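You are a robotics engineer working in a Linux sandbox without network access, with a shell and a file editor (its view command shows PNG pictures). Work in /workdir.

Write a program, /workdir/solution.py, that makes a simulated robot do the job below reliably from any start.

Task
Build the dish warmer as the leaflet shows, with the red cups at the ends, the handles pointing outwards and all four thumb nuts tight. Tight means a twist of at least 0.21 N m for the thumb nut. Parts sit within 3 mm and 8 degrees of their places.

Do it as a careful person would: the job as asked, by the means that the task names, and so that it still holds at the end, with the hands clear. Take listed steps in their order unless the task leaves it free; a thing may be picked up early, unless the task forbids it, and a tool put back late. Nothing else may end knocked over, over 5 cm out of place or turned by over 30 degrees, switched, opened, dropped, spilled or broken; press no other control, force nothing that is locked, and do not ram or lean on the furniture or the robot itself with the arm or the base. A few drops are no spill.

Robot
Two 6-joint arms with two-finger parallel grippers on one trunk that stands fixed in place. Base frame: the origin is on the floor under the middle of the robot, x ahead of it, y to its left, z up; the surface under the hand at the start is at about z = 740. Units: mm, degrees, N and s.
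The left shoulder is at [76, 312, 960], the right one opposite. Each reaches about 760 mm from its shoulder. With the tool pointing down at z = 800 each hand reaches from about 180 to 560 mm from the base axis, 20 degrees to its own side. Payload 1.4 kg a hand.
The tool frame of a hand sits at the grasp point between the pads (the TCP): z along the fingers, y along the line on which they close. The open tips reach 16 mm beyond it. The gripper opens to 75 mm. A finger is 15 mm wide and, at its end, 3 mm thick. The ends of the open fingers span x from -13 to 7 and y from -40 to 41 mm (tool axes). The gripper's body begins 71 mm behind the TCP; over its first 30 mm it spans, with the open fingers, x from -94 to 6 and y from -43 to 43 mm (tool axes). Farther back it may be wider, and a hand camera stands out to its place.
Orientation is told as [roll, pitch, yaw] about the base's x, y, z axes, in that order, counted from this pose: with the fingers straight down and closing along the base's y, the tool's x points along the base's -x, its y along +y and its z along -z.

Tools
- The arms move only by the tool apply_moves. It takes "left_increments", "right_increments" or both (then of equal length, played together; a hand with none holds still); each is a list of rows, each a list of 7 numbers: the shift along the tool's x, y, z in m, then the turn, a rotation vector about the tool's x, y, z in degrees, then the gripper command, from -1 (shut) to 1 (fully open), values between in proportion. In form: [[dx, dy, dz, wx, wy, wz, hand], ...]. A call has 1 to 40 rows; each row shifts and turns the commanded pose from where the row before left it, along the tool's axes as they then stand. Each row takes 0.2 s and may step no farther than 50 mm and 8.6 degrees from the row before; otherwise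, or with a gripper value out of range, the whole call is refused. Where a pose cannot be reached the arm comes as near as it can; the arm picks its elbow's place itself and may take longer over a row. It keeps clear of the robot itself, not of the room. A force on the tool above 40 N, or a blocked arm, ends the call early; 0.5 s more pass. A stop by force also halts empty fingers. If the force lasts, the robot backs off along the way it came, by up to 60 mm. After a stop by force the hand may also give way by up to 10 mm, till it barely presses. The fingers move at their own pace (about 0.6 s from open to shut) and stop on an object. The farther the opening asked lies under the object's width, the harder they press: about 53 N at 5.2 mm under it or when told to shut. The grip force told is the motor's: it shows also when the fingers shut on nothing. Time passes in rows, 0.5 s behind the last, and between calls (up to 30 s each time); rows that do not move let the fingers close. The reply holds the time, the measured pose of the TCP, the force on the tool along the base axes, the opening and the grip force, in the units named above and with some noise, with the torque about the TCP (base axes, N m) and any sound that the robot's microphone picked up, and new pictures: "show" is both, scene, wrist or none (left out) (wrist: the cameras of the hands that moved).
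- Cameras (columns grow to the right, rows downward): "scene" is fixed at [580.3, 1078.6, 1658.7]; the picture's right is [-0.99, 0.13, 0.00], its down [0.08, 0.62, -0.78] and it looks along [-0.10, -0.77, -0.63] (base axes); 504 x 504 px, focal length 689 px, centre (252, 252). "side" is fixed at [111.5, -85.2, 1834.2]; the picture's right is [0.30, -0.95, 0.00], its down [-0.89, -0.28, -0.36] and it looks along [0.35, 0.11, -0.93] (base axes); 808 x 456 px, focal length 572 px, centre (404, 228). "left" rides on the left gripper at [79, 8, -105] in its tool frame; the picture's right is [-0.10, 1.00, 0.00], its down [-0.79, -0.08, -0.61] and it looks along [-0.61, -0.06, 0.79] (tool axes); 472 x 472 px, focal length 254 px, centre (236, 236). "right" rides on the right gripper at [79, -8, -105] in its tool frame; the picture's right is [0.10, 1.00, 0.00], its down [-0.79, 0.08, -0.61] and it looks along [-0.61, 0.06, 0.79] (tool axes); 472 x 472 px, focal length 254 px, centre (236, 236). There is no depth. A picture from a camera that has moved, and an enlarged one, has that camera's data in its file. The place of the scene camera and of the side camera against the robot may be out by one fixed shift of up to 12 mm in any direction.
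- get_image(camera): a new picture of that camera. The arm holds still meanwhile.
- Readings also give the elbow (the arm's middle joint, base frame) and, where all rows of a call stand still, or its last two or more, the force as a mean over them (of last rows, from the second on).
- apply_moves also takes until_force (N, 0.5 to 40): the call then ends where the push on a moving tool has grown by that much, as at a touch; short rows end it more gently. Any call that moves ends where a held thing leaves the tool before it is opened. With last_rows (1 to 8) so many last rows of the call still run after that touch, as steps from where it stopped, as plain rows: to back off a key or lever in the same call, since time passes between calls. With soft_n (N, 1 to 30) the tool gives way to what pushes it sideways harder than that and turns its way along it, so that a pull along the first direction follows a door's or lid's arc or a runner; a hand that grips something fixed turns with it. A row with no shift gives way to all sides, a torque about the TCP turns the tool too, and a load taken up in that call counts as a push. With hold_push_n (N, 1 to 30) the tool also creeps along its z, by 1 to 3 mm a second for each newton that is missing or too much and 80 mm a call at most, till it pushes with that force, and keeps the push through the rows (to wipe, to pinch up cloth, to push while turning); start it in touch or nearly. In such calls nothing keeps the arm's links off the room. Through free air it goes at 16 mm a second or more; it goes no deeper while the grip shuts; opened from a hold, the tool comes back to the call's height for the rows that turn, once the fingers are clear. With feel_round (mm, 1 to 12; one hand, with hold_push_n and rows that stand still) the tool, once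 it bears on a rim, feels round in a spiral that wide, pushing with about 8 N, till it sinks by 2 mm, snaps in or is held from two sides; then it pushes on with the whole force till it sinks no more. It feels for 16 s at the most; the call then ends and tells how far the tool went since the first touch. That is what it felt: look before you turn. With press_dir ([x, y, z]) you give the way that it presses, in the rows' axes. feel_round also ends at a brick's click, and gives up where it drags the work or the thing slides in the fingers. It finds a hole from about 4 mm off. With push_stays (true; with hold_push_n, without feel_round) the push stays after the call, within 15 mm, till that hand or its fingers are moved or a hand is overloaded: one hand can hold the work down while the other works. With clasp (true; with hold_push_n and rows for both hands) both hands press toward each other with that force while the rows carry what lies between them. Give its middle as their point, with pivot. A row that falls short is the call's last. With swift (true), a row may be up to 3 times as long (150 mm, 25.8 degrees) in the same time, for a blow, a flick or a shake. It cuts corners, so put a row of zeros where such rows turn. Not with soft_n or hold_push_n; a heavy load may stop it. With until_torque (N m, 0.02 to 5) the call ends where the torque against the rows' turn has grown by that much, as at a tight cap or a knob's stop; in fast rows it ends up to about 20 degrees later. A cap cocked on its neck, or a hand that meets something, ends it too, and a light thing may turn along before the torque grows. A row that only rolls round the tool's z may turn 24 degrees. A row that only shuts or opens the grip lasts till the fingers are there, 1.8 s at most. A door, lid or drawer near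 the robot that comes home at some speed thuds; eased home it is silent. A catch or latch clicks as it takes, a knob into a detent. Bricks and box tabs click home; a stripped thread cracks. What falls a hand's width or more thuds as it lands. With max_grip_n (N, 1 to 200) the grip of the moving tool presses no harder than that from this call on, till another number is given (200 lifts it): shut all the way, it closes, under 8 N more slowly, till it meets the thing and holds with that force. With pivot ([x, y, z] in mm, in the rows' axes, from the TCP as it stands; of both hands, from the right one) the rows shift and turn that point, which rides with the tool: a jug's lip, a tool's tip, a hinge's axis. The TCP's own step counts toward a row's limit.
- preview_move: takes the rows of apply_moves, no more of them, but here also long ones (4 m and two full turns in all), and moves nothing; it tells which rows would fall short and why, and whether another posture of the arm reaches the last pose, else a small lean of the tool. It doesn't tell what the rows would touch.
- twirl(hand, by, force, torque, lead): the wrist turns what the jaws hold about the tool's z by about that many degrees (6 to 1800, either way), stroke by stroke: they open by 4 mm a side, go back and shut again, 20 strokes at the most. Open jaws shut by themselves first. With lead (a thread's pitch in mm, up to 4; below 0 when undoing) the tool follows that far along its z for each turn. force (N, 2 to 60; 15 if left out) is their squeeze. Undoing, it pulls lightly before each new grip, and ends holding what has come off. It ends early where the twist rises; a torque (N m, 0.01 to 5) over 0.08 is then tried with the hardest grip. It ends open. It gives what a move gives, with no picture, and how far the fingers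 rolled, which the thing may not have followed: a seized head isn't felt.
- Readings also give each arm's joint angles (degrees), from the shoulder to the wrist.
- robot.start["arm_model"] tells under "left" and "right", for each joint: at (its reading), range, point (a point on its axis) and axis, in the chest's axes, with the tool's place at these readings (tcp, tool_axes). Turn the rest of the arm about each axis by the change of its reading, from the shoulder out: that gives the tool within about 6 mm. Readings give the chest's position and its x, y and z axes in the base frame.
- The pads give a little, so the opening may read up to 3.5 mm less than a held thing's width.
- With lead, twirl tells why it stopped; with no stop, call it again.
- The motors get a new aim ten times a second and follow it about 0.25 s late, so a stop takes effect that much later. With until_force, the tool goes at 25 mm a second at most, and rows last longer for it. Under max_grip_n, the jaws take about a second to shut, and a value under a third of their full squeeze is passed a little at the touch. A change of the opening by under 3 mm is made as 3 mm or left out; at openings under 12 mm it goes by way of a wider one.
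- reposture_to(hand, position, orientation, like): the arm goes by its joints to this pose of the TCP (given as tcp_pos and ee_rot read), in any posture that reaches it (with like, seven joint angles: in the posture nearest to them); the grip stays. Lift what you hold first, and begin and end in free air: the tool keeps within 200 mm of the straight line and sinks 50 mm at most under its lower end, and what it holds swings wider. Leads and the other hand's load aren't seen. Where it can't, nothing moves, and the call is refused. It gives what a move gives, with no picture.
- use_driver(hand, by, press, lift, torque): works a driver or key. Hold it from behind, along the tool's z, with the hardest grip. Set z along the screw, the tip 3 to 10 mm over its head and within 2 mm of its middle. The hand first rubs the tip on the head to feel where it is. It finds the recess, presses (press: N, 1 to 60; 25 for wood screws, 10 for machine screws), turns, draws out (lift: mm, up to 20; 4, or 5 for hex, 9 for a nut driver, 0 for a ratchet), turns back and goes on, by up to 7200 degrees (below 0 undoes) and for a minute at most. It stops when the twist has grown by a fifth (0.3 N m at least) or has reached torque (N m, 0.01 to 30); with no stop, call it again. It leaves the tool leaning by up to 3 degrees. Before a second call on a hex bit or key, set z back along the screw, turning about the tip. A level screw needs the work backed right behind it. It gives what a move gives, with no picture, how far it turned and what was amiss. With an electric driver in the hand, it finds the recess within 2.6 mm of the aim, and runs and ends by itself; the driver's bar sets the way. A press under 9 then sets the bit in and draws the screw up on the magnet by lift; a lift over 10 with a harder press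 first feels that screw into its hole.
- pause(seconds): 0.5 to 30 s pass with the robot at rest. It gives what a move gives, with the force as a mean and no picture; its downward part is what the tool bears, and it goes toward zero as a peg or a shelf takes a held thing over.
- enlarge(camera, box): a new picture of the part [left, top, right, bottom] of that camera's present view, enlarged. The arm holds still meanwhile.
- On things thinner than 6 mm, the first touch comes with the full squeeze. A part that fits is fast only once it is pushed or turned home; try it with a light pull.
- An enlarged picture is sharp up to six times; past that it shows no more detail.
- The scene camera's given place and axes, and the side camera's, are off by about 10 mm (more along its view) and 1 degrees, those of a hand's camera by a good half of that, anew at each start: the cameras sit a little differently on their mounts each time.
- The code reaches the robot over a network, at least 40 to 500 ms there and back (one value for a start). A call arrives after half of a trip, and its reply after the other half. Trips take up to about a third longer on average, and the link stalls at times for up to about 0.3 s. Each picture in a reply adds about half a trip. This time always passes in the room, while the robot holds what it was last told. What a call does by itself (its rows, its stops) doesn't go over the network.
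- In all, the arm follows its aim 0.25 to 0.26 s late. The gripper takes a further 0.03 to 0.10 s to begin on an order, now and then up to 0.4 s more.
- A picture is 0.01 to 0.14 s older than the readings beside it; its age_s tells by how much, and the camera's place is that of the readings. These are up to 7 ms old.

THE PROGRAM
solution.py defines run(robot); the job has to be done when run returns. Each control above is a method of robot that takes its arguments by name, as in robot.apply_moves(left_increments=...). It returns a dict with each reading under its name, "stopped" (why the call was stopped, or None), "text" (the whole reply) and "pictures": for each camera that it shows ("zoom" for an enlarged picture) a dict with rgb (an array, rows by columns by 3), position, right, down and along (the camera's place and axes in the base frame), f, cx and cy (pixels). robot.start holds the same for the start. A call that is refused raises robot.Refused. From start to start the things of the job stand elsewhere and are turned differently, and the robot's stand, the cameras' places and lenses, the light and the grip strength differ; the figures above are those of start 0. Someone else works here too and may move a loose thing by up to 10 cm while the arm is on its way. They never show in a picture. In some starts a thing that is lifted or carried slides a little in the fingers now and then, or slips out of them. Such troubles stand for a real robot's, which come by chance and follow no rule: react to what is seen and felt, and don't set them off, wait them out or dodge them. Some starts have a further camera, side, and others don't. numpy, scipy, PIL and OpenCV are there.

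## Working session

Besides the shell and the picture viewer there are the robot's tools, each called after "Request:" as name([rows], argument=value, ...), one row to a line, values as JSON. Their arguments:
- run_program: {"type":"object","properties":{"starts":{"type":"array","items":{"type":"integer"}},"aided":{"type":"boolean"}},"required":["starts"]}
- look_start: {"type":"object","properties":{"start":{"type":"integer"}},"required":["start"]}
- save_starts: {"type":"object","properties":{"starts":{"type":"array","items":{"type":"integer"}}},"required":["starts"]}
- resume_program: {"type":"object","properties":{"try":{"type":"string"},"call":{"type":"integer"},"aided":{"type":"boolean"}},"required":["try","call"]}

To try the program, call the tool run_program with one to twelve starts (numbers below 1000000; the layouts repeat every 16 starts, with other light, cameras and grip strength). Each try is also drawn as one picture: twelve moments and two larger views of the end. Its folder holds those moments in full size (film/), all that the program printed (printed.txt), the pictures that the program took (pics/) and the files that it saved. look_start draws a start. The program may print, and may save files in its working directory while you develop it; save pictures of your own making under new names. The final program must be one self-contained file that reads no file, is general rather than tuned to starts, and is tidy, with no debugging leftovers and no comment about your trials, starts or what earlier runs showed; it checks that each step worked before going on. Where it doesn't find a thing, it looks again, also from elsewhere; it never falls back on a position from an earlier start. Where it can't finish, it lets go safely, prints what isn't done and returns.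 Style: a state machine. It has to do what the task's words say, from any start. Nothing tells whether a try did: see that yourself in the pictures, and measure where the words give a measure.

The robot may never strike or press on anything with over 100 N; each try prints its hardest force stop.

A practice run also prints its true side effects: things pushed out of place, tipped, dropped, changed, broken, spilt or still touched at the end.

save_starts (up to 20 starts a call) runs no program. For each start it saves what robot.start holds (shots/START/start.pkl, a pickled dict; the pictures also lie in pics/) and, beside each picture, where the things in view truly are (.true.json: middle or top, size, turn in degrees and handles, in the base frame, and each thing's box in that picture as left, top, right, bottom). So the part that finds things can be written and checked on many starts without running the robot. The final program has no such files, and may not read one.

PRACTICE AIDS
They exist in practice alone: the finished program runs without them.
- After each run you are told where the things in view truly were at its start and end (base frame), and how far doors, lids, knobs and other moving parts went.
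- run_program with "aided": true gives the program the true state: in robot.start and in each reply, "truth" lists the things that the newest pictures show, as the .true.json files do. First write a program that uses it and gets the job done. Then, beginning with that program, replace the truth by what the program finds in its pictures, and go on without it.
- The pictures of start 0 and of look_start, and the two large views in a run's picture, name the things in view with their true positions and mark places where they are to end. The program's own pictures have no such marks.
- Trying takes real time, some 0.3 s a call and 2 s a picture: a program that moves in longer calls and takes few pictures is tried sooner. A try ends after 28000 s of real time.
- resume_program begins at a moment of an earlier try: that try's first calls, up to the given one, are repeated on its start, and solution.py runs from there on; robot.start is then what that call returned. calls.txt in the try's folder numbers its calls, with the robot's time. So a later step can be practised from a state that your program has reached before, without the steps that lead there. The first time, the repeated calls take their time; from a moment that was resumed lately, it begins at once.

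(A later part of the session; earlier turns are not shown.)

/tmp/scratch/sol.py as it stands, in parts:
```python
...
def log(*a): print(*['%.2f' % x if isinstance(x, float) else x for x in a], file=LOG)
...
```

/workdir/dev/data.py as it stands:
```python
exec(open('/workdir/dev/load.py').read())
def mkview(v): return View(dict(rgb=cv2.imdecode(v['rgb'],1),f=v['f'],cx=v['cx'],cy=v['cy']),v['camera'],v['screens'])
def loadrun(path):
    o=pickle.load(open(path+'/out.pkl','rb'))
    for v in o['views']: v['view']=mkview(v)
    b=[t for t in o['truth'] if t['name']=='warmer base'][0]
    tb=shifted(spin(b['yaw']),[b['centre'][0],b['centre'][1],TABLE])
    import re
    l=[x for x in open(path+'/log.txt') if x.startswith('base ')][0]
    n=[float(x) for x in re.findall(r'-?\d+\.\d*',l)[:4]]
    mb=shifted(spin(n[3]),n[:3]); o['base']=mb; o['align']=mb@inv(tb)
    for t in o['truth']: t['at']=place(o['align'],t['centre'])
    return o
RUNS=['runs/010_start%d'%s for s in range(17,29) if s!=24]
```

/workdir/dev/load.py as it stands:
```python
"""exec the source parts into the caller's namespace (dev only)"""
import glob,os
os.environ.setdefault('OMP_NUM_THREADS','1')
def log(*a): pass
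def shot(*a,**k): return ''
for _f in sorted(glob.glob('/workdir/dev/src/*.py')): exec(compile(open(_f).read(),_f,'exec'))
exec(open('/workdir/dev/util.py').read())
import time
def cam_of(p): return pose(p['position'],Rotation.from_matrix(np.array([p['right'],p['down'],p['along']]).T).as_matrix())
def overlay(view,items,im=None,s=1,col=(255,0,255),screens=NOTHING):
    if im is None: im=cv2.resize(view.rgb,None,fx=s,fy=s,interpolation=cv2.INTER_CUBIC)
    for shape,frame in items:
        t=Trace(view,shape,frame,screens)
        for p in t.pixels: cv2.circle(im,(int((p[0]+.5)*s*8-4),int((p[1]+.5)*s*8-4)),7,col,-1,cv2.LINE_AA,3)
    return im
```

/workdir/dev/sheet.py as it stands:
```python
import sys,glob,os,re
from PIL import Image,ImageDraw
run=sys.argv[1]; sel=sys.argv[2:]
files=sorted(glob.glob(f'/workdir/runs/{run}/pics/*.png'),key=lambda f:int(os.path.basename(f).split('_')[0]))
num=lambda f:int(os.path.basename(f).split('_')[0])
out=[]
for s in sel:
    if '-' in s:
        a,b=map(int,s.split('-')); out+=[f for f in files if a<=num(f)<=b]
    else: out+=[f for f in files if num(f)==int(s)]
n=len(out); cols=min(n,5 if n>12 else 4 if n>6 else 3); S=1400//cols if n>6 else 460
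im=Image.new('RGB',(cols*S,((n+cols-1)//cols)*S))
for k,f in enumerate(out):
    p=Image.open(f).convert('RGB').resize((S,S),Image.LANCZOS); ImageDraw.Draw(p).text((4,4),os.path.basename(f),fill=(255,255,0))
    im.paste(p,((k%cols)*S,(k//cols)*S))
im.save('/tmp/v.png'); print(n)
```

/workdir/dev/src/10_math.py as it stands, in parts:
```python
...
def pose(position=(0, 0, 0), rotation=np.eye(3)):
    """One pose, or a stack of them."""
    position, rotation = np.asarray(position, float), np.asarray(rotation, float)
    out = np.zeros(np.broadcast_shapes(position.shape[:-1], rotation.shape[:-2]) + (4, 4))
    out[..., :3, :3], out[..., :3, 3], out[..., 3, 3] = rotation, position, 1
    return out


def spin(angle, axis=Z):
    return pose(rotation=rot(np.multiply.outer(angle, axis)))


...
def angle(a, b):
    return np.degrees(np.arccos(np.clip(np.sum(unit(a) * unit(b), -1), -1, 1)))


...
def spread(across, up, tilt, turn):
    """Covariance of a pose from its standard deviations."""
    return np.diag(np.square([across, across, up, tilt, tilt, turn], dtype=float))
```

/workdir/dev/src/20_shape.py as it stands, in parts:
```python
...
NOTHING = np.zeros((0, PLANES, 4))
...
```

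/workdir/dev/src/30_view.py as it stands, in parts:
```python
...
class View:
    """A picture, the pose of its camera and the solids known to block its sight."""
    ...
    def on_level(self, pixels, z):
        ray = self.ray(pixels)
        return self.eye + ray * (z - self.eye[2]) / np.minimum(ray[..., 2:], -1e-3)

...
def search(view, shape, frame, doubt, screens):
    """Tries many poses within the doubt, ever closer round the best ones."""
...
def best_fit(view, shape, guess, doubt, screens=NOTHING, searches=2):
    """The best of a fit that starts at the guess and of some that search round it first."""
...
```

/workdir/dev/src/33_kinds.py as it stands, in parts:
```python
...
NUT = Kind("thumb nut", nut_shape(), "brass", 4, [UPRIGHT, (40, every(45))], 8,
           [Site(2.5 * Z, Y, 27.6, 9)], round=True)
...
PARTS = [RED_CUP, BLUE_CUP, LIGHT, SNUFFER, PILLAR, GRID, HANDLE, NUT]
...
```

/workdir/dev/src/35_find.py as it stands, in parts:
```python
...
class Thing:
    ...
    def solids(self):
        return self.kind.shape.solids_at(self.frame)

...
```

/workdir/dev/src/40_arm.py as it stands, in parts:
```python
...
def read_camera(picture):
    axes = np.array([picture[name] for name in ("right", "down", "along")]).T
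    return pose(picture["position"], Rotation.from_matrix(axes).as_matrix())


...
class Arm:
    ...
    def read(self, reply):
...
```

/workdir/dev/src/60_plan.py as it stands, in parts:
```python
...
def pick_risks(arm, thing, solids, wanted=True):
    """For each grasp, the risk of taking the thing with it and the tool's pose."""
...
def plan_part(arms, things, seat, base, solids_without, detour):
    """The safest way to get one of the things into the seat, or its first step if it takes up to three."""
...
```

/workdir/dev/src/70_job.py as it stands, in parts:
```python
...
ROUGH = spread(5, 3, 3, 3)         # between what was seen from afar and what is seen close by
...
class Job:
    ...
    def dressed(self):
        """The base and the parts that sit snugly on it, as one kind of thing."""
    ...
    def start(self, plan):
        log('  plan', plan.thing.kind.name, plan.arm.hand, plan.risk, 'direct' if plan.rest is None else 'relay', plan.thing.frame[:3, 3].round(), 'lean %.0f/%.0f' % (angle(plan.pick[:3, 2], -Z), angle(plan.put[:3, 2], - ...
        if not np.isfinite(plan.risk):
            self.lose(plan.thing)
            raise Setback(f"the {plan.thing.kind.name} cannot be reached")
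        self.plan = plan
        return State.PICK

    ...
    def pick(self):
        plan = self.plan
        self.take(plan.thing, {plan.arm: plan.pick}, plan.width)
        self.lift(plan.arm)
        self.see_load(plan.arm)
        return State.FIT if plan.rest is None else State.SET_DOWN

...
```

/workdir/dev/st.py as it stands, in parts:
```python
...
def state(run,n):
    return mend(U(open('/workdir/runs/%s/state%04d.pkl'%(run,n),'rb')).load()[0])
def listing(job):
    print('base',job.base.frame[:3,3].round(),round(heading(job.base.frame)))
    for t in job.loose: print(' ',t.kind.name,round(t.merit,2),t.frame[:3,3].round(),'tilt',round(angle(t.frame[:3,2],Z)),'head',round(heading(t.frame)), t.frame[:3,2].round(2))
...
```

View /tmp/v.png

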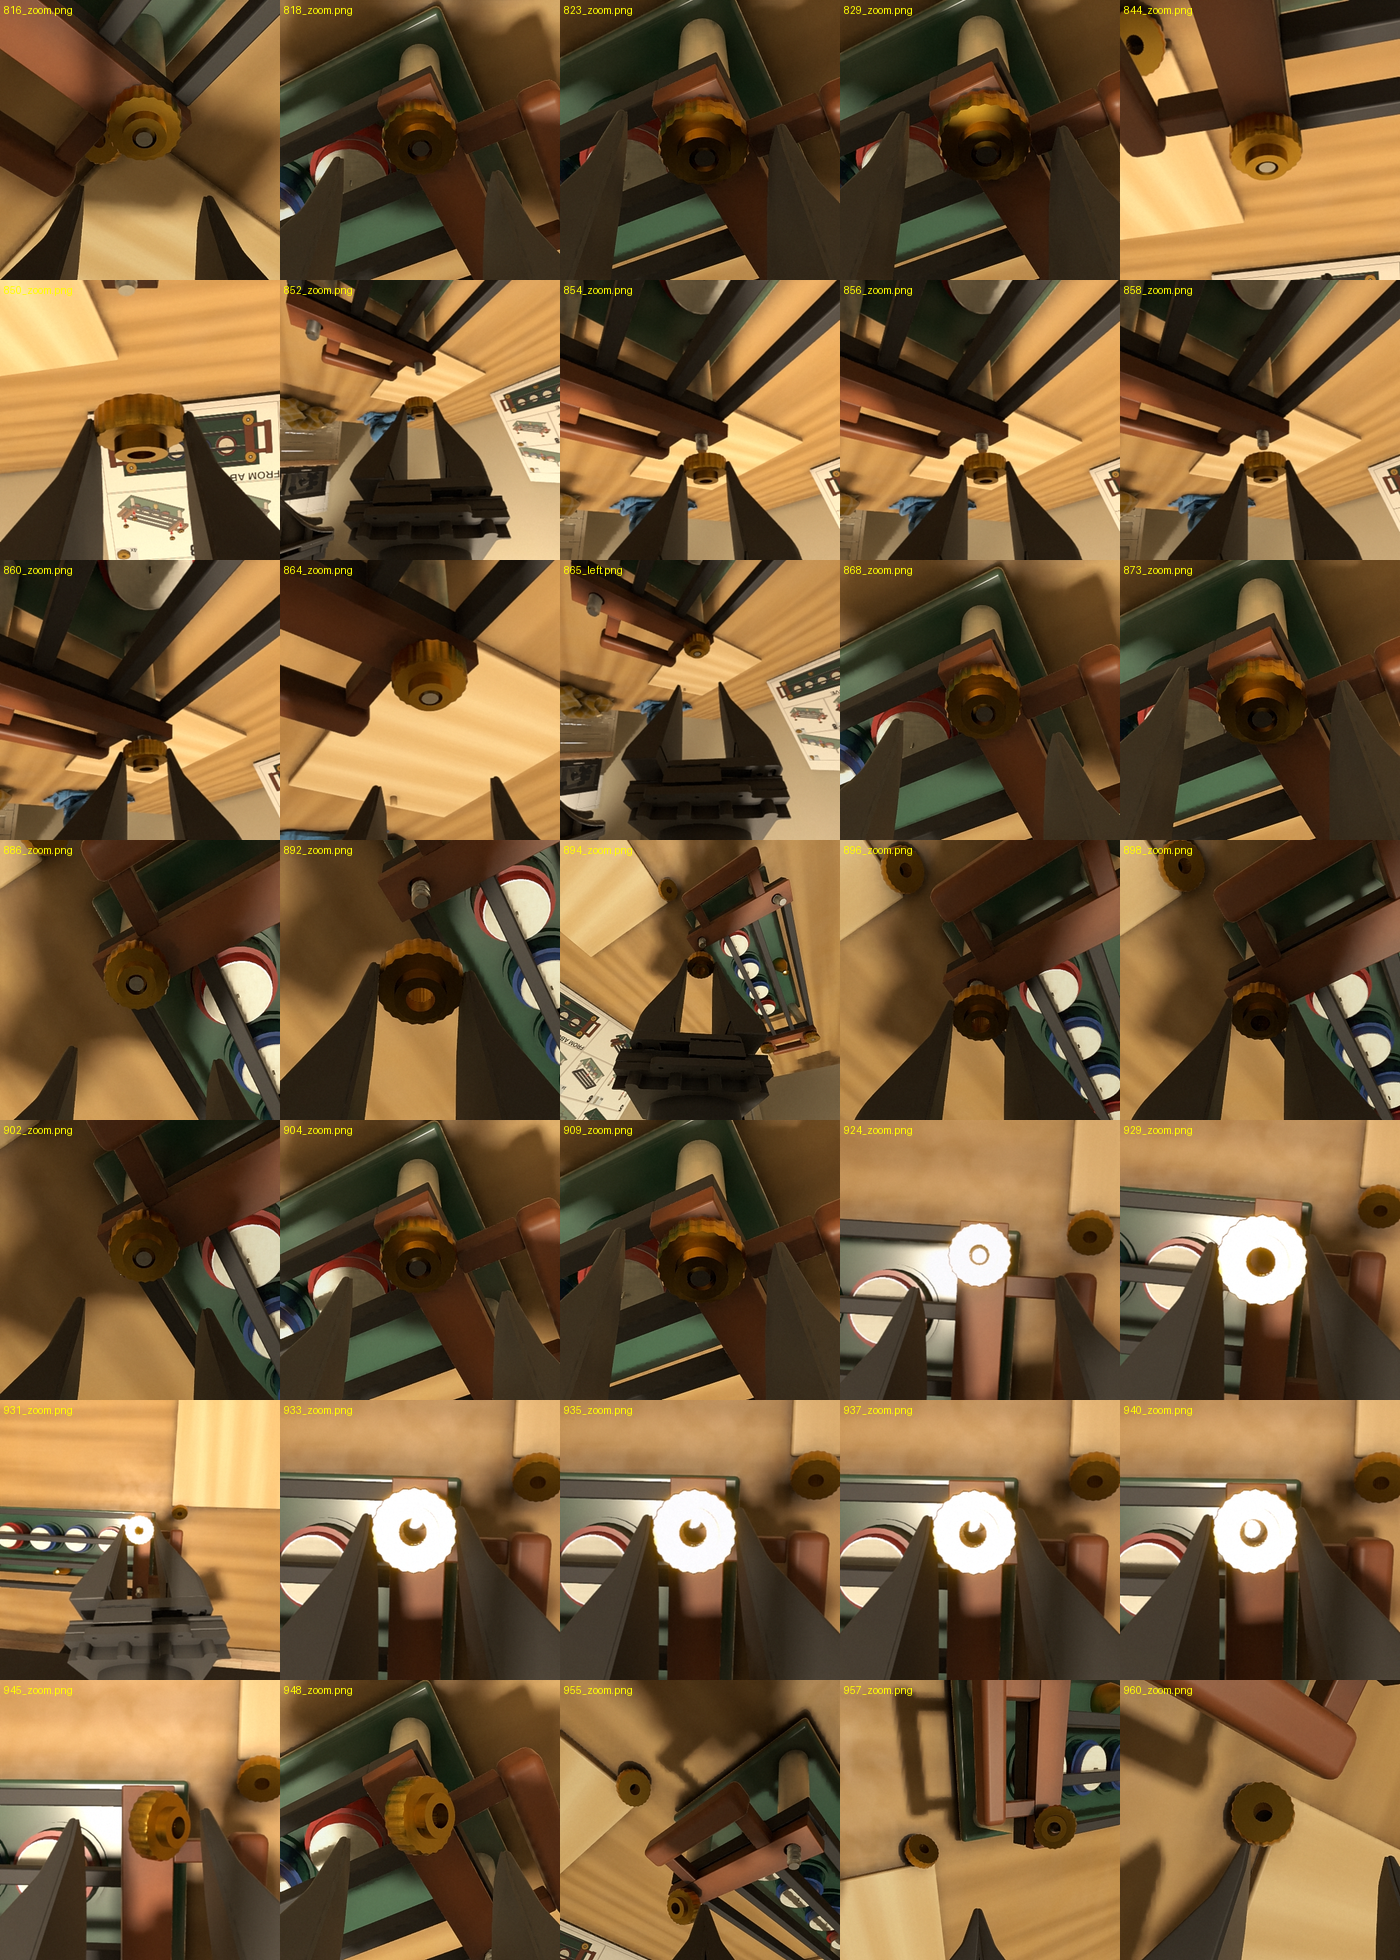

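```bash
cd /workdir; python3 dev/sheet.py 045_start170 750-816 955-1006
```

```text
34
```

View /tmp/v.png

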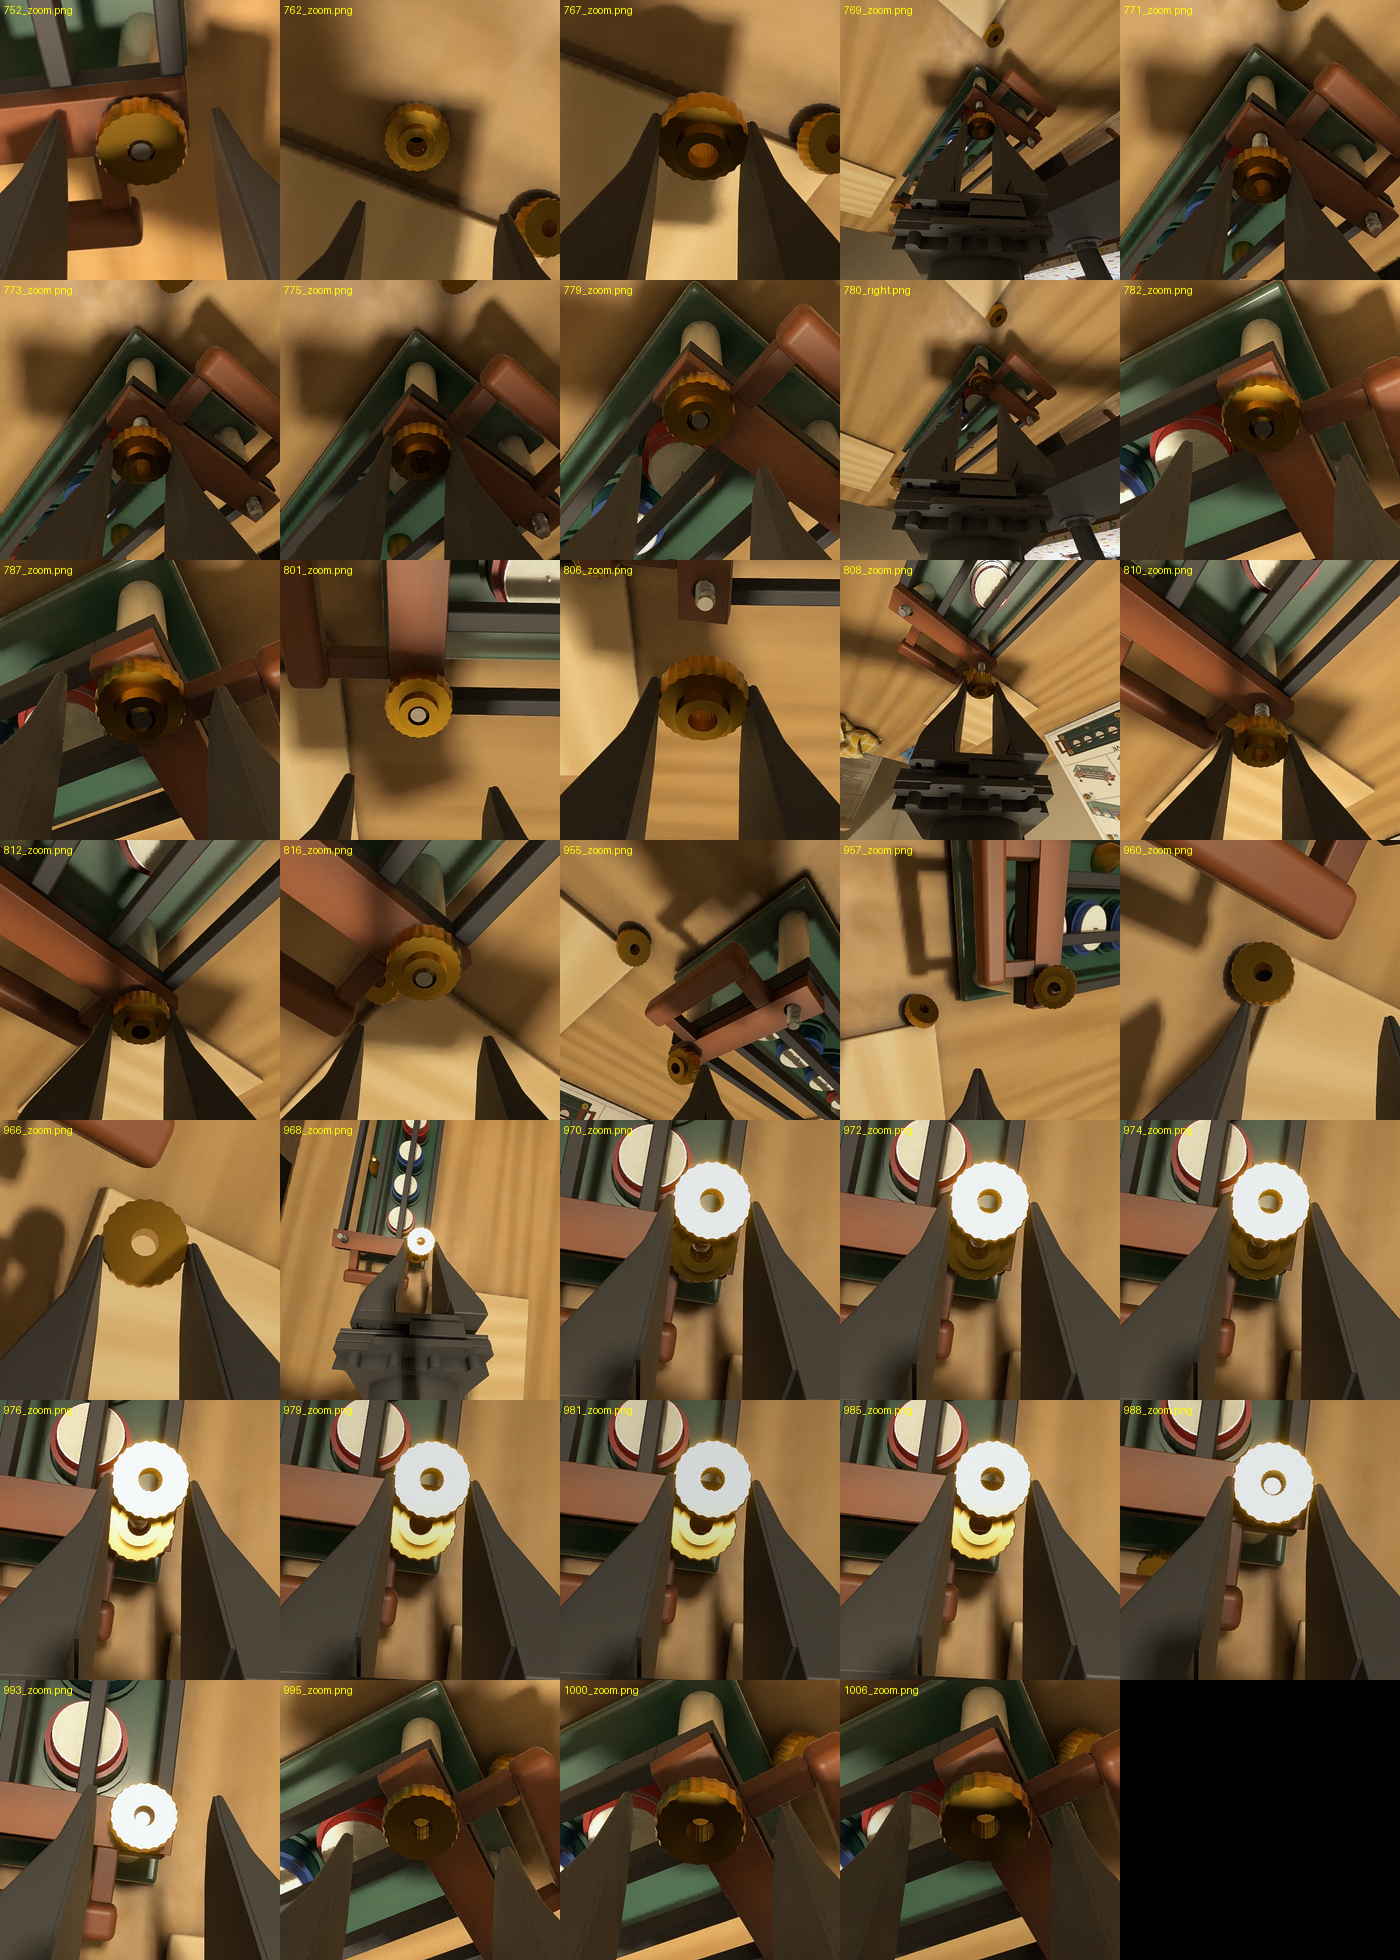

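```bash
cd /workdir
for f in $(grep -l "slipped" runs/0[2-4]*/log.txt); do d=$(dirname $f); echo "$(basename $d): $(grep -E "SETBACK" $f | sed 's/SETBACK the //' | uniq -c | awk '{$1=$1};1' | tr '\n' ';' | cut -c1-330) => $(tail -1 $d/printed.txt | cut -c1-50)"; done
```

```text
024_start0: 1 base has slipped out of the hand;1 SETBACK an arm has fallen short of its way;2 fingers have missed the tea light;3 fingers do not get down round the snuffer;2 base is not where it was;3 SETBACK an arm has fallen short of its way; => 
028_start14: 3 base is not where it was;1 thumb nut is not where it was;1 thumb nut has slipped out of the hand;1 thumb nut is not where it was;1 SETBACK an arm has fallen short of its way; => 
031_start19: 1 SETBACK an arm has not got where it was sent;1 fingers have missed the tea light;1 grid has slipped out of the hand; => 
038_start87: 1 blue cup has slipped out of the hand;1 thumb nut has slipped out of the hand;1 thumb nut does not go into its seat;1 fingers have missed the thumb nut;1 thumb nut cannot be reached; => The dish warmer is built, and its four nuts are ti
039_start97: 1 base is not where it was;1 grid has slipped out of the hand; => The dish warmer is built, and its four nuts are ti
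040_start122: 1 blue cup is not where it was;2 thumb nut has slipped out of the hand;1 thumb nut is not where it was;1 thumb nut is not on its rod;3 SETBACK no thumb nut is in sight;1 thumb nut cannot be reached;2 SETBACK no thumb nut is in sight; => Not done: thumb nut
041_start134: 1 SETBACK an arm has not got where it was sent;2 SETBACK stopped in row 8 (left hand): the force on the tool passed its limit at 40 N (the readings are from after the stop); the commanded pose is now the measured one;1 SETBACK stopped in row 6 (left hand): the force on the tool passed its limit at 40 N (the readings are from aft => The dish warmer is built, and its four nuts are ti
043_start146: 1 snuffer has slipped out of the hand; => The dish warmer is built, and its four nuts are ti
043_start155: 1 red cup is not where it was;1 fingers have missed the red cup;1 grid has slipped out of the hand; => The dish warmer is built, and its four nuts are ti
```

```bash
cd /workdir; cat dev/devlog.py; cat dev/st.py; cat dev/dry.py; cat dev/show.py
```

```text
# ---- dev only: logging, pictures, checkpoints
import pickle, time, sys, os, types
np.set_printoptions(precision=2, suppress=True, linewidth=250)
LOG = open('log.txt', 'w', buffering=1); SHOTS = open('shots.pkl', 'wb'); TEXT = open('text.txt', 'w', buffering=1); DEV = dict(calls=0, shots=0, time=0)
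def log(*a): print(*['%.2f' % x if isinstance(x, float) else x for x in a], file=LOG)
def keep(view, **k):
    return dict(rgb=cv2.imencode('.png', view.rgb)[1], f=view.f, cx=view.centre[0] + .5, cy=view.centre[1] + .5, camera=view.camera, screens=view.screens, **k)
def shot(view, kind=None, frame=None, screens=NOTHING, tag=''):
    pickle.dump(keep(view, kind=kind and kind.name, frame=frame, more=screens.astype(np.float32), tag=tag, call=DEV['calls']), SHOTS); SHOTS.flush(); DEV['shots'] += 1
    return '#%d' % (DEV['shots'] - 1)
def called(rig, name, arguments, reply):
    DEV['calls'] += 1; DEV['time'] = reply.get('time', DEV['time'])
    if 'left_tcp_pos' in reply: rig.last = {k: v for k, v in reply.items() if k not in ('pictures', 'truth')}
    rest = [l for l in reply['text'].split('\n') if not l.startswith(('left_', 'right_', 'chest', 'time'))]
    if name not in ('enlarge', 'get_image'): TEXT.write('%d %s %s\n' % (DEV['calls'], name, rest))
    if name == 'twirl' or reply.get('stopped'): log('    !!', name, reply.get('stopped'), '|', ' '.join(l for l in reply['text'].split('\n') if not l.startswith(('left_', 'right_', 'chest', 'time')))[:400])
    for k in reply:
        if 'sound' in k or 'heard' in k: log('    !! sound', k, reply[k])
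ALLKINDS = lambda: [BASE] + PARTS + BOARDS
class P(pickle.Pickler):
    def persistent_id(self, o):
        if isinstance(o, Kind): return 'K%d' % (ALLKINDS().index(o) if o.name != 'base' else 0)
        if isinstance(o, type) and globals().get(o.__name__) is o and o.__module__ == __name__: return 'C' + o.__name__
        if o is DEV.get('robot'): return 'R'
        if o is DEV['robot'].Refused: return 'X'
        if isinstance(o, State): return 'S' + o.name
    def reducer_override(self, o):
        if not isinstance(o, type) and type(o).__module__ == __name__ and hasattr(o, '__dict__') and not callable(o):
            return object.__new__, (type(o),), {k: v for k, v in o.__dict__.items() if k not in ('views',)}
        return NotImplemented
class U(pickle.Unpickler):
    def persistent_load(self, p):
        return ALLKINDS()[int(p[1:])] if p[0] == 'K' else globals()[p[1:]] if p[0] == 'C' else State[p[1:]] if p[0] == 'S' else DEV['robot'].Refused if p == 'X' else DEV['robot']
def checkpoint(job, state):
    DEV['robot'] = job.rig.robot
    log('==', state.name, 'call', DEV['calls'], 't', DEV['time'], 'cpu', time.process_time())
    if state.name in ('CHOOSE', 'FIT', 'TIGHTEN', 'SURVEY'):
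        with open('state%04d.pkl' % DEV['calls'], 'wb') as f: P(f).dump((job, state, DEV['calls']))
def resumed(robot):
    DEV['robot'] = robot
    if robot.start.get('time', 0) > 0.5:
        job, state, DEV['calls'] = U(open(open('/workdir/dev/resume.txt').read().strip(), 'rb')).load()
        mend(job)
        for a in job.arms: a.posture = list(robot.start[a.hand + '_joint angles']) if a.hand + '_joint angles' in robot.start else getattr(a, 'posture', None)
        return job, state
    return Job(robot), State.CALIBRATE
MOVES = open('moves.pkl', 'wb')
def record(arm, before, path, free):
    pickle.dump(dict(hand=arm.hand, before=before, path=path, free=free, way=arm.way, command=arm.command, joints=arm.joints, sag=arm.sag(arm.joints), call=DEV['calls']), MOVES); MOVES.flush()
def mend(job):
    for a in job.arms: a.__dict__.setdefault('mishaps', [])
    for k in ('lost', 'origin'): job.__dict__.setdefault(k, None)
    job.__dict__.setdefault('onward', State.CHOOSE); job.__dict__.setdefault('relays', 0)
    for a in job.arms:
        c = a.chain
        if c.axes[5] @ c.tool[:3, 2] < 0:
            c.axes[5] *= -1; c.zero[5] *= -1
            for n in ('joints', 'command', 'errors'): v = getattr(a, n).copy(); v[5] *= -1; setattr(a, n, v)
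    job.troubles = Setback, DEV['robot'].Refused
    fresh = seats(); job.todo = fresh[len(fresh) - len(job.todo):]; job.filled = fresh[:len(job.filled)]
    return job
"""load a state pickle with the current dev build: exec(open('/workdir/dev/st.py').read()); job=state('036_start39',64)"""
import os,sys
os.environ.setdefault('OMP_NUM_THREADS','1')
os.makedirs('/tmp/scratch',exist_ok=True); os.chdir('/tmp/scratch')
import glob
_src=''.join(open(f).read() for f in sorted(glob.glob('/workdir/dev/src/*.py')))
_src='\n'.join(l for l in _src.split('\n') if not l.endswith('#final'))+open('/workdir/dev/devlog.py').read()
open('/tmp/scratch/sol.py','w').write(_src)
exec(compile(_src,'/tmp/scratch/sol.py','exec'))
class Rb:
    class Refused(Exception): pass
DEV['robot']=Rb
def state(run,n):
    return mend(U(open('/workdir/runs/%s/state%04d.pkl'%(run,n),'rb')).load()[0])
def listing(job):
    print('base',job.base.frame[:3,3].round(),round(heading(job.base.frame)))
    for t in job.loose: print(' ',t.kind.name,round(t.merit,2),t.frame[:3,3].round(),'tilt',round(angle(t.frame[:3,2],Z)),'head',round(heading(t.frame)), t.frame[:3,2].round(2))
def topview(job,name='/tmp/v.png',extra=()):
    im=np.full((760,1500,3),255,np.uint8)
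    def px(p): return np.c_[750-p[:,1],900-p[:,0]].astype(np.int32)
    for t,c in [(t,(90,90,90)) for t in [job.base,*job.seated(),*job.loose]]+[(t,(0,0,255)) for t in extra]:
        sk=t.skin; n=0
        for s in t.solids:
            d=(np.c_[sk,np.ones(len(sk))]@s.T).max(1); p=sk[d<0.01]
            if len(p)>2: cv2.polylines(im,[cv2.convexHull(px(p))],True,c,1)
    for x in range(200,900,100): cv2.putText(im,str(x),(0,900-x),0,.4,(0,0,0))
    for y in range(-700,701,100): cv2.putText(im,str(y),(750-y,750),0,.4,(0,0,0))
    cv2.imwrite(name,im)
"""dry run of the planners from the state after the survey: dry.py RUN:CALL ..."""
exec(open('/workdir/dev/st.py').read())
def dry(job,verbose=True):
    out=[]; worst=0
    DEV['dry']=True
    class Took(Exception): pass
    def take(*a): raise Took
    job.take=take; job.park=lambda a:None; job.lost=None
    globals()['log']=lambda *a: out.append('grid %.2f'%a[1]) if a[0]=='  grid risk' else out.append('HAUL %s x%d %.2f (%.0f,%.0f,%.0f) h%.0f'%(a[1],a[2],a[3],a[4][0],a[4][1],a[5],a[7])) if a[0]=='  haul' else None
    try:
        for _ in range(60):
            st=job.choose()
            if st is State.DONE: return True,out
            seat=job.todo[0]
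            if st is State.SHIFT: st=job.shift()
            if st is State.LIFT_GRID:
                try: job.lift_grid()
                except Took:
                    g=next(t for t in job.loose if t.kind is GRID); g.frame=job.base.frame@seat.frame
            if st is State.PICK:
                p=job.plan; t=p.thing
                if p.risk>0.25 or p.rest is not None: out.append('%s %s %.2f %.0f/%.0f%s'%(t.kind.name,p.arm.hand[0],p.risk,angle(p.pick[:3,2],-Z),angle(p.put[:3,2],-Z),'' if p.rest is None else ' relay'))
                if p.rest is None: t.frame=job.base.frame@seat.frame
                else: t.frame=t.kind.righted(p.rest); job.relays+=1
                t.merit=.8
            if st is State.TIGHTEN:
                nut=next(t for t in job.loose if t.kind is NUT and seat.holds(t,job.base)); arm=job.arms[0 if nut.frame[1,3]>0 else 1]
                n=len(arc_over(arm,nut.frame[:3,3]))
                if n<200: out.append('arc %d'%n)
                job.next_seat(nut)
    except Setback as e: out.append('SETBACK %s %s'%(e,job.lost and (job.lost.frame[:3,3].round(),job.lost.frame[:3,2].round(1))))
    return False,out
if __name__=='__main__':
    for a in sys.argv[1:]:
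        a=os.path.basename(a.rstrip('/')); run,_,n=a.partition(':')
        if not n:
            L=open('/workdir/runs/%s/log.txt'%run).read(); n=L.split('== CHOOSE call ')[1].split()[0]
        t0=time.time(); ok,out=dry(state(run,int(n)))
        print(run,'L%d'%(int(run.split('start')[1])%16),'OK' if ok else 'FAIL','%.0fs'%(time.time()-t0),'; '.join(out),flush=True)
"""show.py RUN n n n [scale] : overlays of logged shots"""
exec(open('/workdir/dev/data.py').read())
import sys,glob
def shots(run):
    f=open(glob.glob('/workdir/runs/%s*/shots.pkl'%run)[0],'rb'); out=[]
    try:
        while True: out.append(pickle.load(f))
    except EOFError: return out
KINDS={k.name:k for k in [BASE]+PARTS}
if __name__=='__main__' and len(sys.argv)>2:
    S=shots(sys.argv[1]); ims=[]; ns=[int(a) for a in sys.argv[2:] if '.' not in a]; sc=[float(a) for a in sys.argv[2:] if '.' in a] or [1.]
    for n in ns:
        s=S[n]; V=mkview(s); ims.append(overlay(V,[(KINDS[s['kind']].shape,s['frame'])] if s['kind'] else [],screens=s['more']))
    montage(ims,min(len(ims),3 if sc[0]>.8 else 4),labels=ns,scale=sc[0])
```

```bash
cd /workdir; for r in 038_start87 040_start122 043_start146 028_start14; do echo "=== $r"; grep -nE -B7 -A16 "SETBACK the .* slipped" runs/$r/log.txt | grep -E "plan|==|slipped|searched|!!|likely" | cut -c1-260; done; grep -h -i "slip\|left the\|thud" runs/0{38_start87,40_start122,43_start146}/text.txt | cut -c1-330
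```

```text
=== 038_start87
160-== PICK call 133 t 231.10 cpu 30.98
166-    !! apply_moves stopped in row 9 (left hand): the held thing left the tool; the commanded pose is now the measured one | left joints allow a turn about the tool's z of: [210.0, -30.0] stopped in row 9 (left hand): the held thing left the tool; the comma
167:SETBACK the blue cup has slipped out of the hand
168-== RECOVER call 139 t 246.90 cpu 31.07
170-== CHOOSE call 144 t 252.90 cpu 31.08
171-== SEARCH call 144 t 252.90 cpu 31.08
174-  searched blue cup [(np.float64(0.64), array([446., 346., 752.]), 10)]
177-  searched blue cup [(np.float64(0.72), array([445., 346., 752.]), 11)]
178-== CHOOSE call 148 t 263.10 cpu 31.25
179-  plan blue cup left 0.02 direct [445. 346. 754.] lean 11/0 put [345.  35. 775.]
180-== PICK call 148 t 263.10 cpu 31.53
909-    !! apply_moves stopped in row 8 (right hand): the held thing left the tool; the commanded pose is now the measured one | right joints allow a turn about the tool's z of: [190.0, -50.0] stopped in row 8 (right hand): the held thing left the tool; the co
910:SETBACK the thumb nut has slipped out of the hand
911-== RECOVER call 511 t 868.10 cpu 55.23
913-== CHOOSE call 516 t 874.70 cpu 55.25
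914-== SEARCH call 516 t 874.70 cpu 55.25
917-  searched thumb nut [(np.float64(0.7), array([ 443., -383.,  754.]), 1)]
920-  searched thumb nut [(np.float64(0.76), array([ 441., -384.,  755.]), 1)]
921-== CHOOSE call 520 t 884.20 cpu 55.62
922-  plan thumb nut right 0.15 direct [ 449. -438.  755.] lean 22/22 put [376. 148. 859.]
923-== PICK call 520 t 884.20 cpu 56.00
=== 040_start122
869-== PICK call 489 t 899.70 cpu 74.66
875-    !! apply_moves stopped in row 9 (right hand): the held thing left the tool; the commanded pose is now the measured one | right joints allow a turn about the tool's z of: [70.0, -170.0] stopped in row 9 (right hand): the held thing left the tool; the co
876:SETBACK the thumb nut has slipped out of the hand
877-== RECOVER call 496 t 914.80 cpu 74.93
879-== CHOOSE call 501 t 921.60 cpu 74.95
880-== SEARCH call 501 t 921.60 cpu 74.95
882-  likely [(np.float64(0.15), array([ 464., -402.,  818.])), (np.float64(0.4), array([396., 146., 846.])), (np.float64(0.4), array([396., 146., 852.]))]
883-  searched thumb nut [(np.float64(0.74), array([ 466., -398.,  755.]), 0)]
885-  likely [(np.float64(0.12), array([ 464., -402.,  818.])), (np.float64(0.4), array([396., 146., 846.])), (np.float64(0.4), array([396., 146., 852.]))]
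886-  searched thumb nut [(np.float64(0.8), array([ 465., -396.,  755.]), 1)]
887-== CHOOSE call 505 t 933.60 cpu 75.51
888-  plan thumb nut right 0.19 direct [ 416. -215.  750.] lean 7/45 put [400. 139. 859.]
889-== PICK call 505 t 933.60 cpu 76.16
1235-== PICK call 815 t 1593.10 cpu 89.21
1241-    !! apply_moves stopped in row 9 (right hand): the held thing left the tool; the commanded pose is now the measured one | right joints allow a turn about the tool's z of: [130.0, -110.0] stopped in row 9 (right hand): the held thing left the tool; the 
1242:SETBACK the thumb nut has slipped out of the hand
1243-== RECOVER call 822 t 1608.30 cpu 89.29
1245-== CHOOSE call 827 t 1614.90 cpu 89.30
1246-== SEARCH call 827 t 1614.90 cpu 89.31
1248-  likely [(np.float64(0.18), array([ 411., -409.,  818.])), (np.float64(0.4), array([ 304., -147.,  846.])), (np.float64(0.4), array([ 304., -147.,  852.]))]
1249-  searched thumb nut []
1251-  likely [(np.float64(0.13), array([ 411., -409.,  818.])), (np.float64(0.4), array([ 304., -147.,  846.])), (np.float64(0.4), array([ 304., -147.,  852.]))]
1252-  searched thumb nut []
1254-  likely [(np.float64(0.11), array([ 411., -409.,  818.])), (np.float64(0.4), array([ 304., -147.,  846.])), (np.float64(0.4), array([ 304., -147.,  852.]))]
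1255-  searched thumb nut [(np.float64(0.71), array([ 293., -583.,  751.]), 2)]
1256-== CHOOSE call 833 t 1631.20 cpu 89.73
1257-  plan thumb nut right 0.04 direct [ 293. -583.  747.] lean 0/0 put [ 304. -147.  859.]
1258-== PICK call 833 t 1631.20 cpu 90.19
=== 043_start146
423-    !! apply_moves stopped in row 7 (right hand): the held thing left the tool; the commanded pose is now the measured one | right joints allow a turn about the tool's z of: [120.0, -120.0] stopped in row 7 (right hand): the held thing left the tool; the c
424:SETBACK the snuffer has slipped out of the hand
425-== RECOVER call 259 t 492.40 cpu 68.67
427-== CHOOSE call 264 t 499.10 cpu 68.69
428-== SEARCH call 264 t 499.10 cpu 68.69
430-  likely [(np.float64(0.27), array([ 545., -439.,  826.])), (np.float64(0.4), array([307., -49., 766.])), (np.float64(0.4), array([307., -49., 780.]))]
431-  searched snuffer [(np.float64(0.75), array([ 520., -431.,  757.]), 101)]
433-  likely [(np.float64(0.19), array([ 545., -439.,  826.])), (np.float64(0.4), array([307., -49., 766.])), (np.float64(0.4), array([307., -49., 780.]))]
434-  searched snuffer [(np.float64(0.79), array([ 521., -431.,  757.]), 104)]
435-== CHOOSE call 268 t 506.40 cpu 69.42
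436-  plan snuffer right 0.41 relay [ 521. -431.  757.] lean 52/33 put [ 345. -308.  760.]
437-== PICK call 268 t 506.40 cpu 78.29
=== 028_start14
434-== FIT call 316 t 599.10 cpu 71.95
435-    !! apply_moves stopped in row 7 (left hand): the held thing left the tool; the commanded pose is now the measured one | left joints allow a turn about the tool's z of: [60.0, -180.0] heard: thud stopped in row 7 (left hand): the held thing left the too
436-    !! sound heard thud
437:SETBACK the thumb nut has slipped out of the hand
438-== RECOVER call 317 t 602.10 cpu 71.96
439-    !! sound heard thud
441-== CHOOSE call 322 t 608.70 cpu 71.97
442-== SEARCH call 322 t 608.70 cpu 71.98
444-  searched thumb nut []
446-  searched thumb nut []
448-  searched thumb nut []
450-  searched thumb nut []
451-== SURVEY call 330 t 625.10 cpu 72.27
139 apply_moves ["left joints allow a turn about the tool's z of: [210.0, -30.0]", 'stopped in row 9 (left hand): the held thing left the tool; the commanded pose is now the measured one']
511 apply_moves ["right joints allow a turn about the tool's z of: [190.0, -50.0]", 'stopped in row 8 (right hand): the held thing left the tool; the commanded pose is now the measured one']
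496 apply_moves ["right joints allow a turn about the tool's z of: [70.0, -170.0]", 'stopped in row 9 (right hand): the held thing left the tool; the commanded pose is now the measured one']
822 apply_moves ["right joints allow a turn about the tool's z of: [130.0, -110.0]", 'stopped in row 9 (right hand): the held thing left the tool; the commanded pose is now the measured one']
259 apply_moves ["right joints allow a turn about the tool's z of: [120.0, -120.0]", 'stopped in row 7 (right hand): the held thing left the tool; the commanded pose is now the measured one']
```

```bash
cd /workdir; cat dev/data.py | head -50; cat > dev/t_flip.py <<'E'
exec(open('/workdir/dev/st.py').read())
import re
def shots(run):
    f=open('/workdir/runs/%s/shots.pkl'%run,'rb'); out=[]
    try:
        while True: out.append(pickle.load(f))
    except EOFError: return out
def mk(s): return View(dict(rgb=cv2.imdecode(s['rgb'],1),f=s['f'],cx=s['cx'],cy=s['cy']),s['camera'],s['screens'])
KINDS={k.name:k for k in PARTS}
if __name__=='__main__':
  rows=[]
  for run in sorted(os.path.basename(d) for pat in sys.argv[1:] for d in glob.glob('/workdir/runs/'+pat)):
    L=open('/workdir/runs/%s/log.txt'%run).read(); S=shots(run)
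    for part in L.split('== PICK')[1:]:
        m=re.search(r'track (thumb nut|red cup|blue cup) sup (\S+).*#(\d+)',part.split('gripped')[0].split('\n==')[0])
        if not m or float(m[2])<0.6: continue
        s=S[int(m[3])]; V=mk(s); k=KINDS[m[1]]; out=[]
        for fr in (s['frame'],s['frame']@spin(180,Y)):
            f=best_fit(V,k.shape,fr,ROUGH,s['more'],3); out+=[f.support,f.evidence]
        rows.append((run,int(m[3]),k.name,*out))
  for name in ('thumb nut','red cup','blue cup'):
    R=sorted([r for r in rows if r[2]==name],key=lambda r:r[3]-r[5]); d=np.array([r[3]-r[5] for r in R]); e=np.array([r[6]/r[4] for r in R])
    print(name,len(R),'support margin pct',np.percentile(d,[0,2,10,50,90]).round(2),'ev ratio',np.percentile(e,[100,98,90,50,10]).round(2))
    for r in R[:5]: print('   ',r[:2],np.round(r[3:],2))
E
time python3 dev/t_flip.py '043*' '041*' '040*'
```

```text
exec(open('/workdir/dev/load.py').read())
def mkview(v): return View(dict(rgb=cv2.imdecode(v['rgb'],1),f=v['f'],cx=v['cx'],cy=v['cy']),v['camera'],v['screens'])
def loadrun(path):
    o=pickle.load(open(path+'/out.pkl','rb'))
    for v in o['views']: v['view']=mkview(v)
    b=[t for t in o['truth'] if t['name']=='warmer base'][0]
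    tb=shifted(spin(b['yaw']),[b['centre'][0],b['centre'][1],TABLE])
    import re
    l=[x for x in open(path+'/log.txt') if x.startswith('base ')][0]
    n=[float(x) for x in re.findall(r'-?\d+\.\d*',l)[:4]]
    mb=shifted(spin(n[3]),n[:3]); o['base']=mb; o['align']=mb@inv(tb)
    for t in o['truth']: t['at']=place(o['align'],t['centre'])
    return o
RUNS=['runs/010_start%d'%s for s in range(17,29) if s!=24]
thumb nut 134 support margin pct [0.13 0.17 0.2  0.25 0.29] ev ratio [0.84 0.77 0.73 0.66 0.6 ]
    ('040_start117', 273) [ 0.69 71.55  0.56 52.26]
    ('043_start157', 337) [ 0.7  69.29  0.54 44.66]
    ('040_start122', 322) [ 0.65 67.19  0.48 52.12]
    ('040_start112', 280) [ 0.7  72.84  0.52 52.37]
    ('043_start147', 316) [ 0.73 76.2   0.56 61.28]
red cup 74 support margin pct [-0.12 -0.1  -0.06 -0.02  0.04] ev ratio [1.26 0.73 0.68 0.64 0.6 ]
    ('040_start111', 21) [  0.71 124.92   0.83  91.15]
    ('041_start140', 39) [  0.72 122.92   0.82  86.73]
    ('041_start144', 74) [  0.71 123.04   0.81  86.82]
    ('041_start133', 66) [  0.75 129.78   0.84  89.65]
    ('041_start131', 31) [  0.7  124.35   0.79  87.73]
blue cup 77 support margin pct [-0.14 -0.12 -0.09 -0.04 -0.01] ev ratio [0.75 0.73 0.69 0.66 0.61]
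    ('043_start157', 45) [  0.73 123.91   0.87  90.59]
    ('041_start131', 41) [  0.69 121.37   0.81  90.96]
    ('041_start119', 55) [  0.76 135.99   0.86  97.95]
    ('040_start111', 41) [  0.8  123.85   0.9   81.06]
    ('040_start109', 51) [  0.82 134.41   0.92  91.17]
real	0m43.637s
user	0m33.251s
sys	0m2.025s
```

```bash
cd /workdir; cat runs/045_start170/pics/762_zoom.json; cat > dev/t_flip2.py <<'E'
exec(open('/workdir/dev/st.py').read())
import json
exec(open('/workdir/dev/data.py').read().split('\n',1)[1]) if 0 else None
cases={762:((418-280,138),747),801:((418-280,708-560),846),844:((1266-1120,150),846),886:((135,975-840),846),924:((980-840,1255-1120),846),960:((1262-1120,975-840),750),816:((145,128),846),779:((699-560,412-280),846)}
for n,(px,z) in cases.items():
    p='/workdir/runs/045_start170/pics/%d_zoom'%n
    j=json.load(open(p+'.json')); rgb=cv2.imread(p+'.png')[...,::-1]
    V=View(dict(rgb=rgb,f=j['f'],cx=j['cx'],cy=j['cy']),read_camera(j))
    c=V.on_level(np.array(px)*rgb.shape[0]/280.,z)
    out=[]
    for fr in (pose(c),pose(c)@spin(180,Y)):
        f=best_fit(V,NUT.shape,fr,spread(6,12,4,3),NOTHING,4); f=best_fit(V,NUT.shape,f.frame,ROUGH,NOTHING,3); out+=[f.support,f.evidence,f.support*f.evidence]
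    print(n,np.round(out,2))
E
python3 dev/t_flip2.py; sed -i 's/for r in R\[:5\]: print.*/R.sort(key=lambda r:-r[5]*r[6]\/r[3]\/r[4]); print([(r[0],r[1],round(r[5]*r[6]\/r[3]\/r[4],2)) for r in R[:5]])/' dev/t_flip.py; python3 dev/t_flip.py '043*' '041*' '040*' '039*' '038*'
```

```text
{"position": [330.2, -303.9, 929.1], "right": [-0.3637, 0.9314, 0.0064], "down": [0.7251, 0.2787, 0.6297], "along": [0.5847, 0.2338, -0.7768], "f": 799.7, "cx": 251.7, "cy": 453.1, "age_s": 0.026}762 [ 0.68 70.54 47.73  0.8  88.08 70.77]
801 [ 0.62 74.13 45.75  0.77 86.5  66.95]
844 [ 0.57 71.12 40.53  0.77 90.13 69.55]
886 [ 0.63 66.52 42.02  0.71 77.43 55.02]
924 [ 0.85 70.89 60.06  0.63 48.37 30.35]
960 [ 0.77 65.87 50.73  0.45 49.74 22.27]
816 [ 0.6  64.9  39.11  0.76 85.33 64.55]
779 [ 0.63 66.89 42.02  0.71 78.06 55.3 ]
thumb nut 187 support margin pct [0.13 0.17 0.19 0.25 0.29] ev ratio [0.84 0.77 0.73 0.66 0.61]
[('043_start158', 300, np.float64(0.66)), ('043_start147', 316, np.float64(0.6)), ('040_start117', 273, np.float64(0.59)), ('043_start150', 322, np.float64(0.59)), ('040_start122', 322, np.float64(0.57))]
red cup 100 support margin pct [-0.12 -0.1  -0.07 -0.02  0.04] ev ratio [1.26 0.73 0.69 0.64 0.6 ]
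[('043_start155', 61, np.float64(1.05)), ('040_start111', 21, np.float64(0.85)), ('041_start140', 39, np.float64(0.81)), ('041_start131', 31, np.float64(0.8)), ('041_start144', 74, np.float64(0.8))]
blue cup 105 support margin pct [-0.14 -0.11 -0.08 -0.04  0.  ] ev ratio [0.75 0.72 0.69 0.66 0.61]
[('041_start131', 41, np.float64(0.89)), ('043_start157', 45, np.float64(0.87)), ('039_start99', 49, np.float64(0.83)), ('041_start119', 55, np.float64(0.82)), ('043_start147', 51, np.float64(0.81))]
```

```bash
cd /workdir; grep -n "== CHOOSE" runs/043_start154/log.txt | tail -4; cat > dev/t_under.py <<'E'
exec(open('/workdir/dev/st.py').read())
L=open('/workdir/runs/043_start154/log.txt').read()
n=int([p for p in L.split('== CHOOSE call ')[1:] if 'plan thumb nut' in p.split('\n')[1]][-1].split()[0])
job=state('043_start154',n); listing(job)
nut=[t for t in job.loose if t.kind is NUT][0]; seat=job.todo[0]
base=replace(job.base,kind=job.dressed())
for x,y in [(179,0),(177,0),(175,0),(173,0),(183,0),(190,0),(-179,0),(179,30),(179,50),(0,79),(0,-79),(100,79),(100,-79)]:
    nut.frame=job.base.frame@pose((x,y,7)); t0=time.time()
    pk=[pick_risks(a,nut,job.solids(nut))[0].min() for a in job.arms]
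    p=plan_part(job.arms,[nut],seat,base,job.solids,0.15)
    print((x,y),nut.frame[:3,3].round(),np.round(pk,2),'plan %.2f'%p.risk,p.arm.hand,'relay' if p.rest is not None else 'direct','lean %.0f'%angle(p.pick[:3,2],-Z),'%.0fs'%(time.time()-t0))
E
python3 dev/t_under.py; python3 dev/sheet.py 045_start170 1102 1106 1112 1125 1137 1139
```

```text
1089:== CHOOSE call 685 t 1408.10 cpu 106.24
1164:== CHOOSE call 768 t 1600.30 cpu 109.53
1197:== CHOOSE call 786 t 1633.60 cpu 112.18
1259:== CHOOSE call 855 t 1792.30 cpu 115.06
base [347.  -5. 740.] -90
  thumb nut 0.78 [ 417. -214.  750.] tilt 38 head -93 [-0.6   0.15  0.78]
  board 0.71 [ 522. -320.  748.] tilt 0 head 0 [ 0. -0.  1.]
  board 0.7 [523. 333. 748.] tilt 0 head 0 [-0.  0.  1.]
(179, 0) [ 347. -184.  747.] [inf inf] plan inf left direct lean 0 3s
(177, 0) [ 347. -182.  747.] [inf inf] plan inf left direct lean 0 3s
(175, 0) [ 347. -180.  747.] [inf inf] plan inf left direct lean 0 3s
(173, 0) [ 347. -178.  747.] [inf inf] plan inf left direct lean 0 3s
(183, 0) [ 347. -188.  747.] [inf inf] plan inf left direct lean 0 3s
(190, 0) [ 347. -195.  747.] [ inf 0.44] plan 0.49 right direct lean 38 2s
(-179, 0) [348. 174. 747.] [inf inf] plan inf left direct lean 0 3s
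(179, 30) [ 377. -184.  747.] [inf inf] plan inf left direct lean 0 3s
(179, 50) [ 397. -184.  747.] [inf inf] plan inf left direct lean 0 3s
(0, 79) [426.  -5. 747.] [0.29 0.27] plan 0.27 right direct lean 0 1s
(0, -79) [268.  -4. 747.] [inf inf] plan inf left direct lean 0 3s
(100, 79) [ 426. -105.  747.] [ inf 0.21] plan 0.21 right direct lean 0 1s
(100, -79) [ 268. -104.  747.] [0.99  inf] plan 1.22 left relay lean 8 3s
6
```

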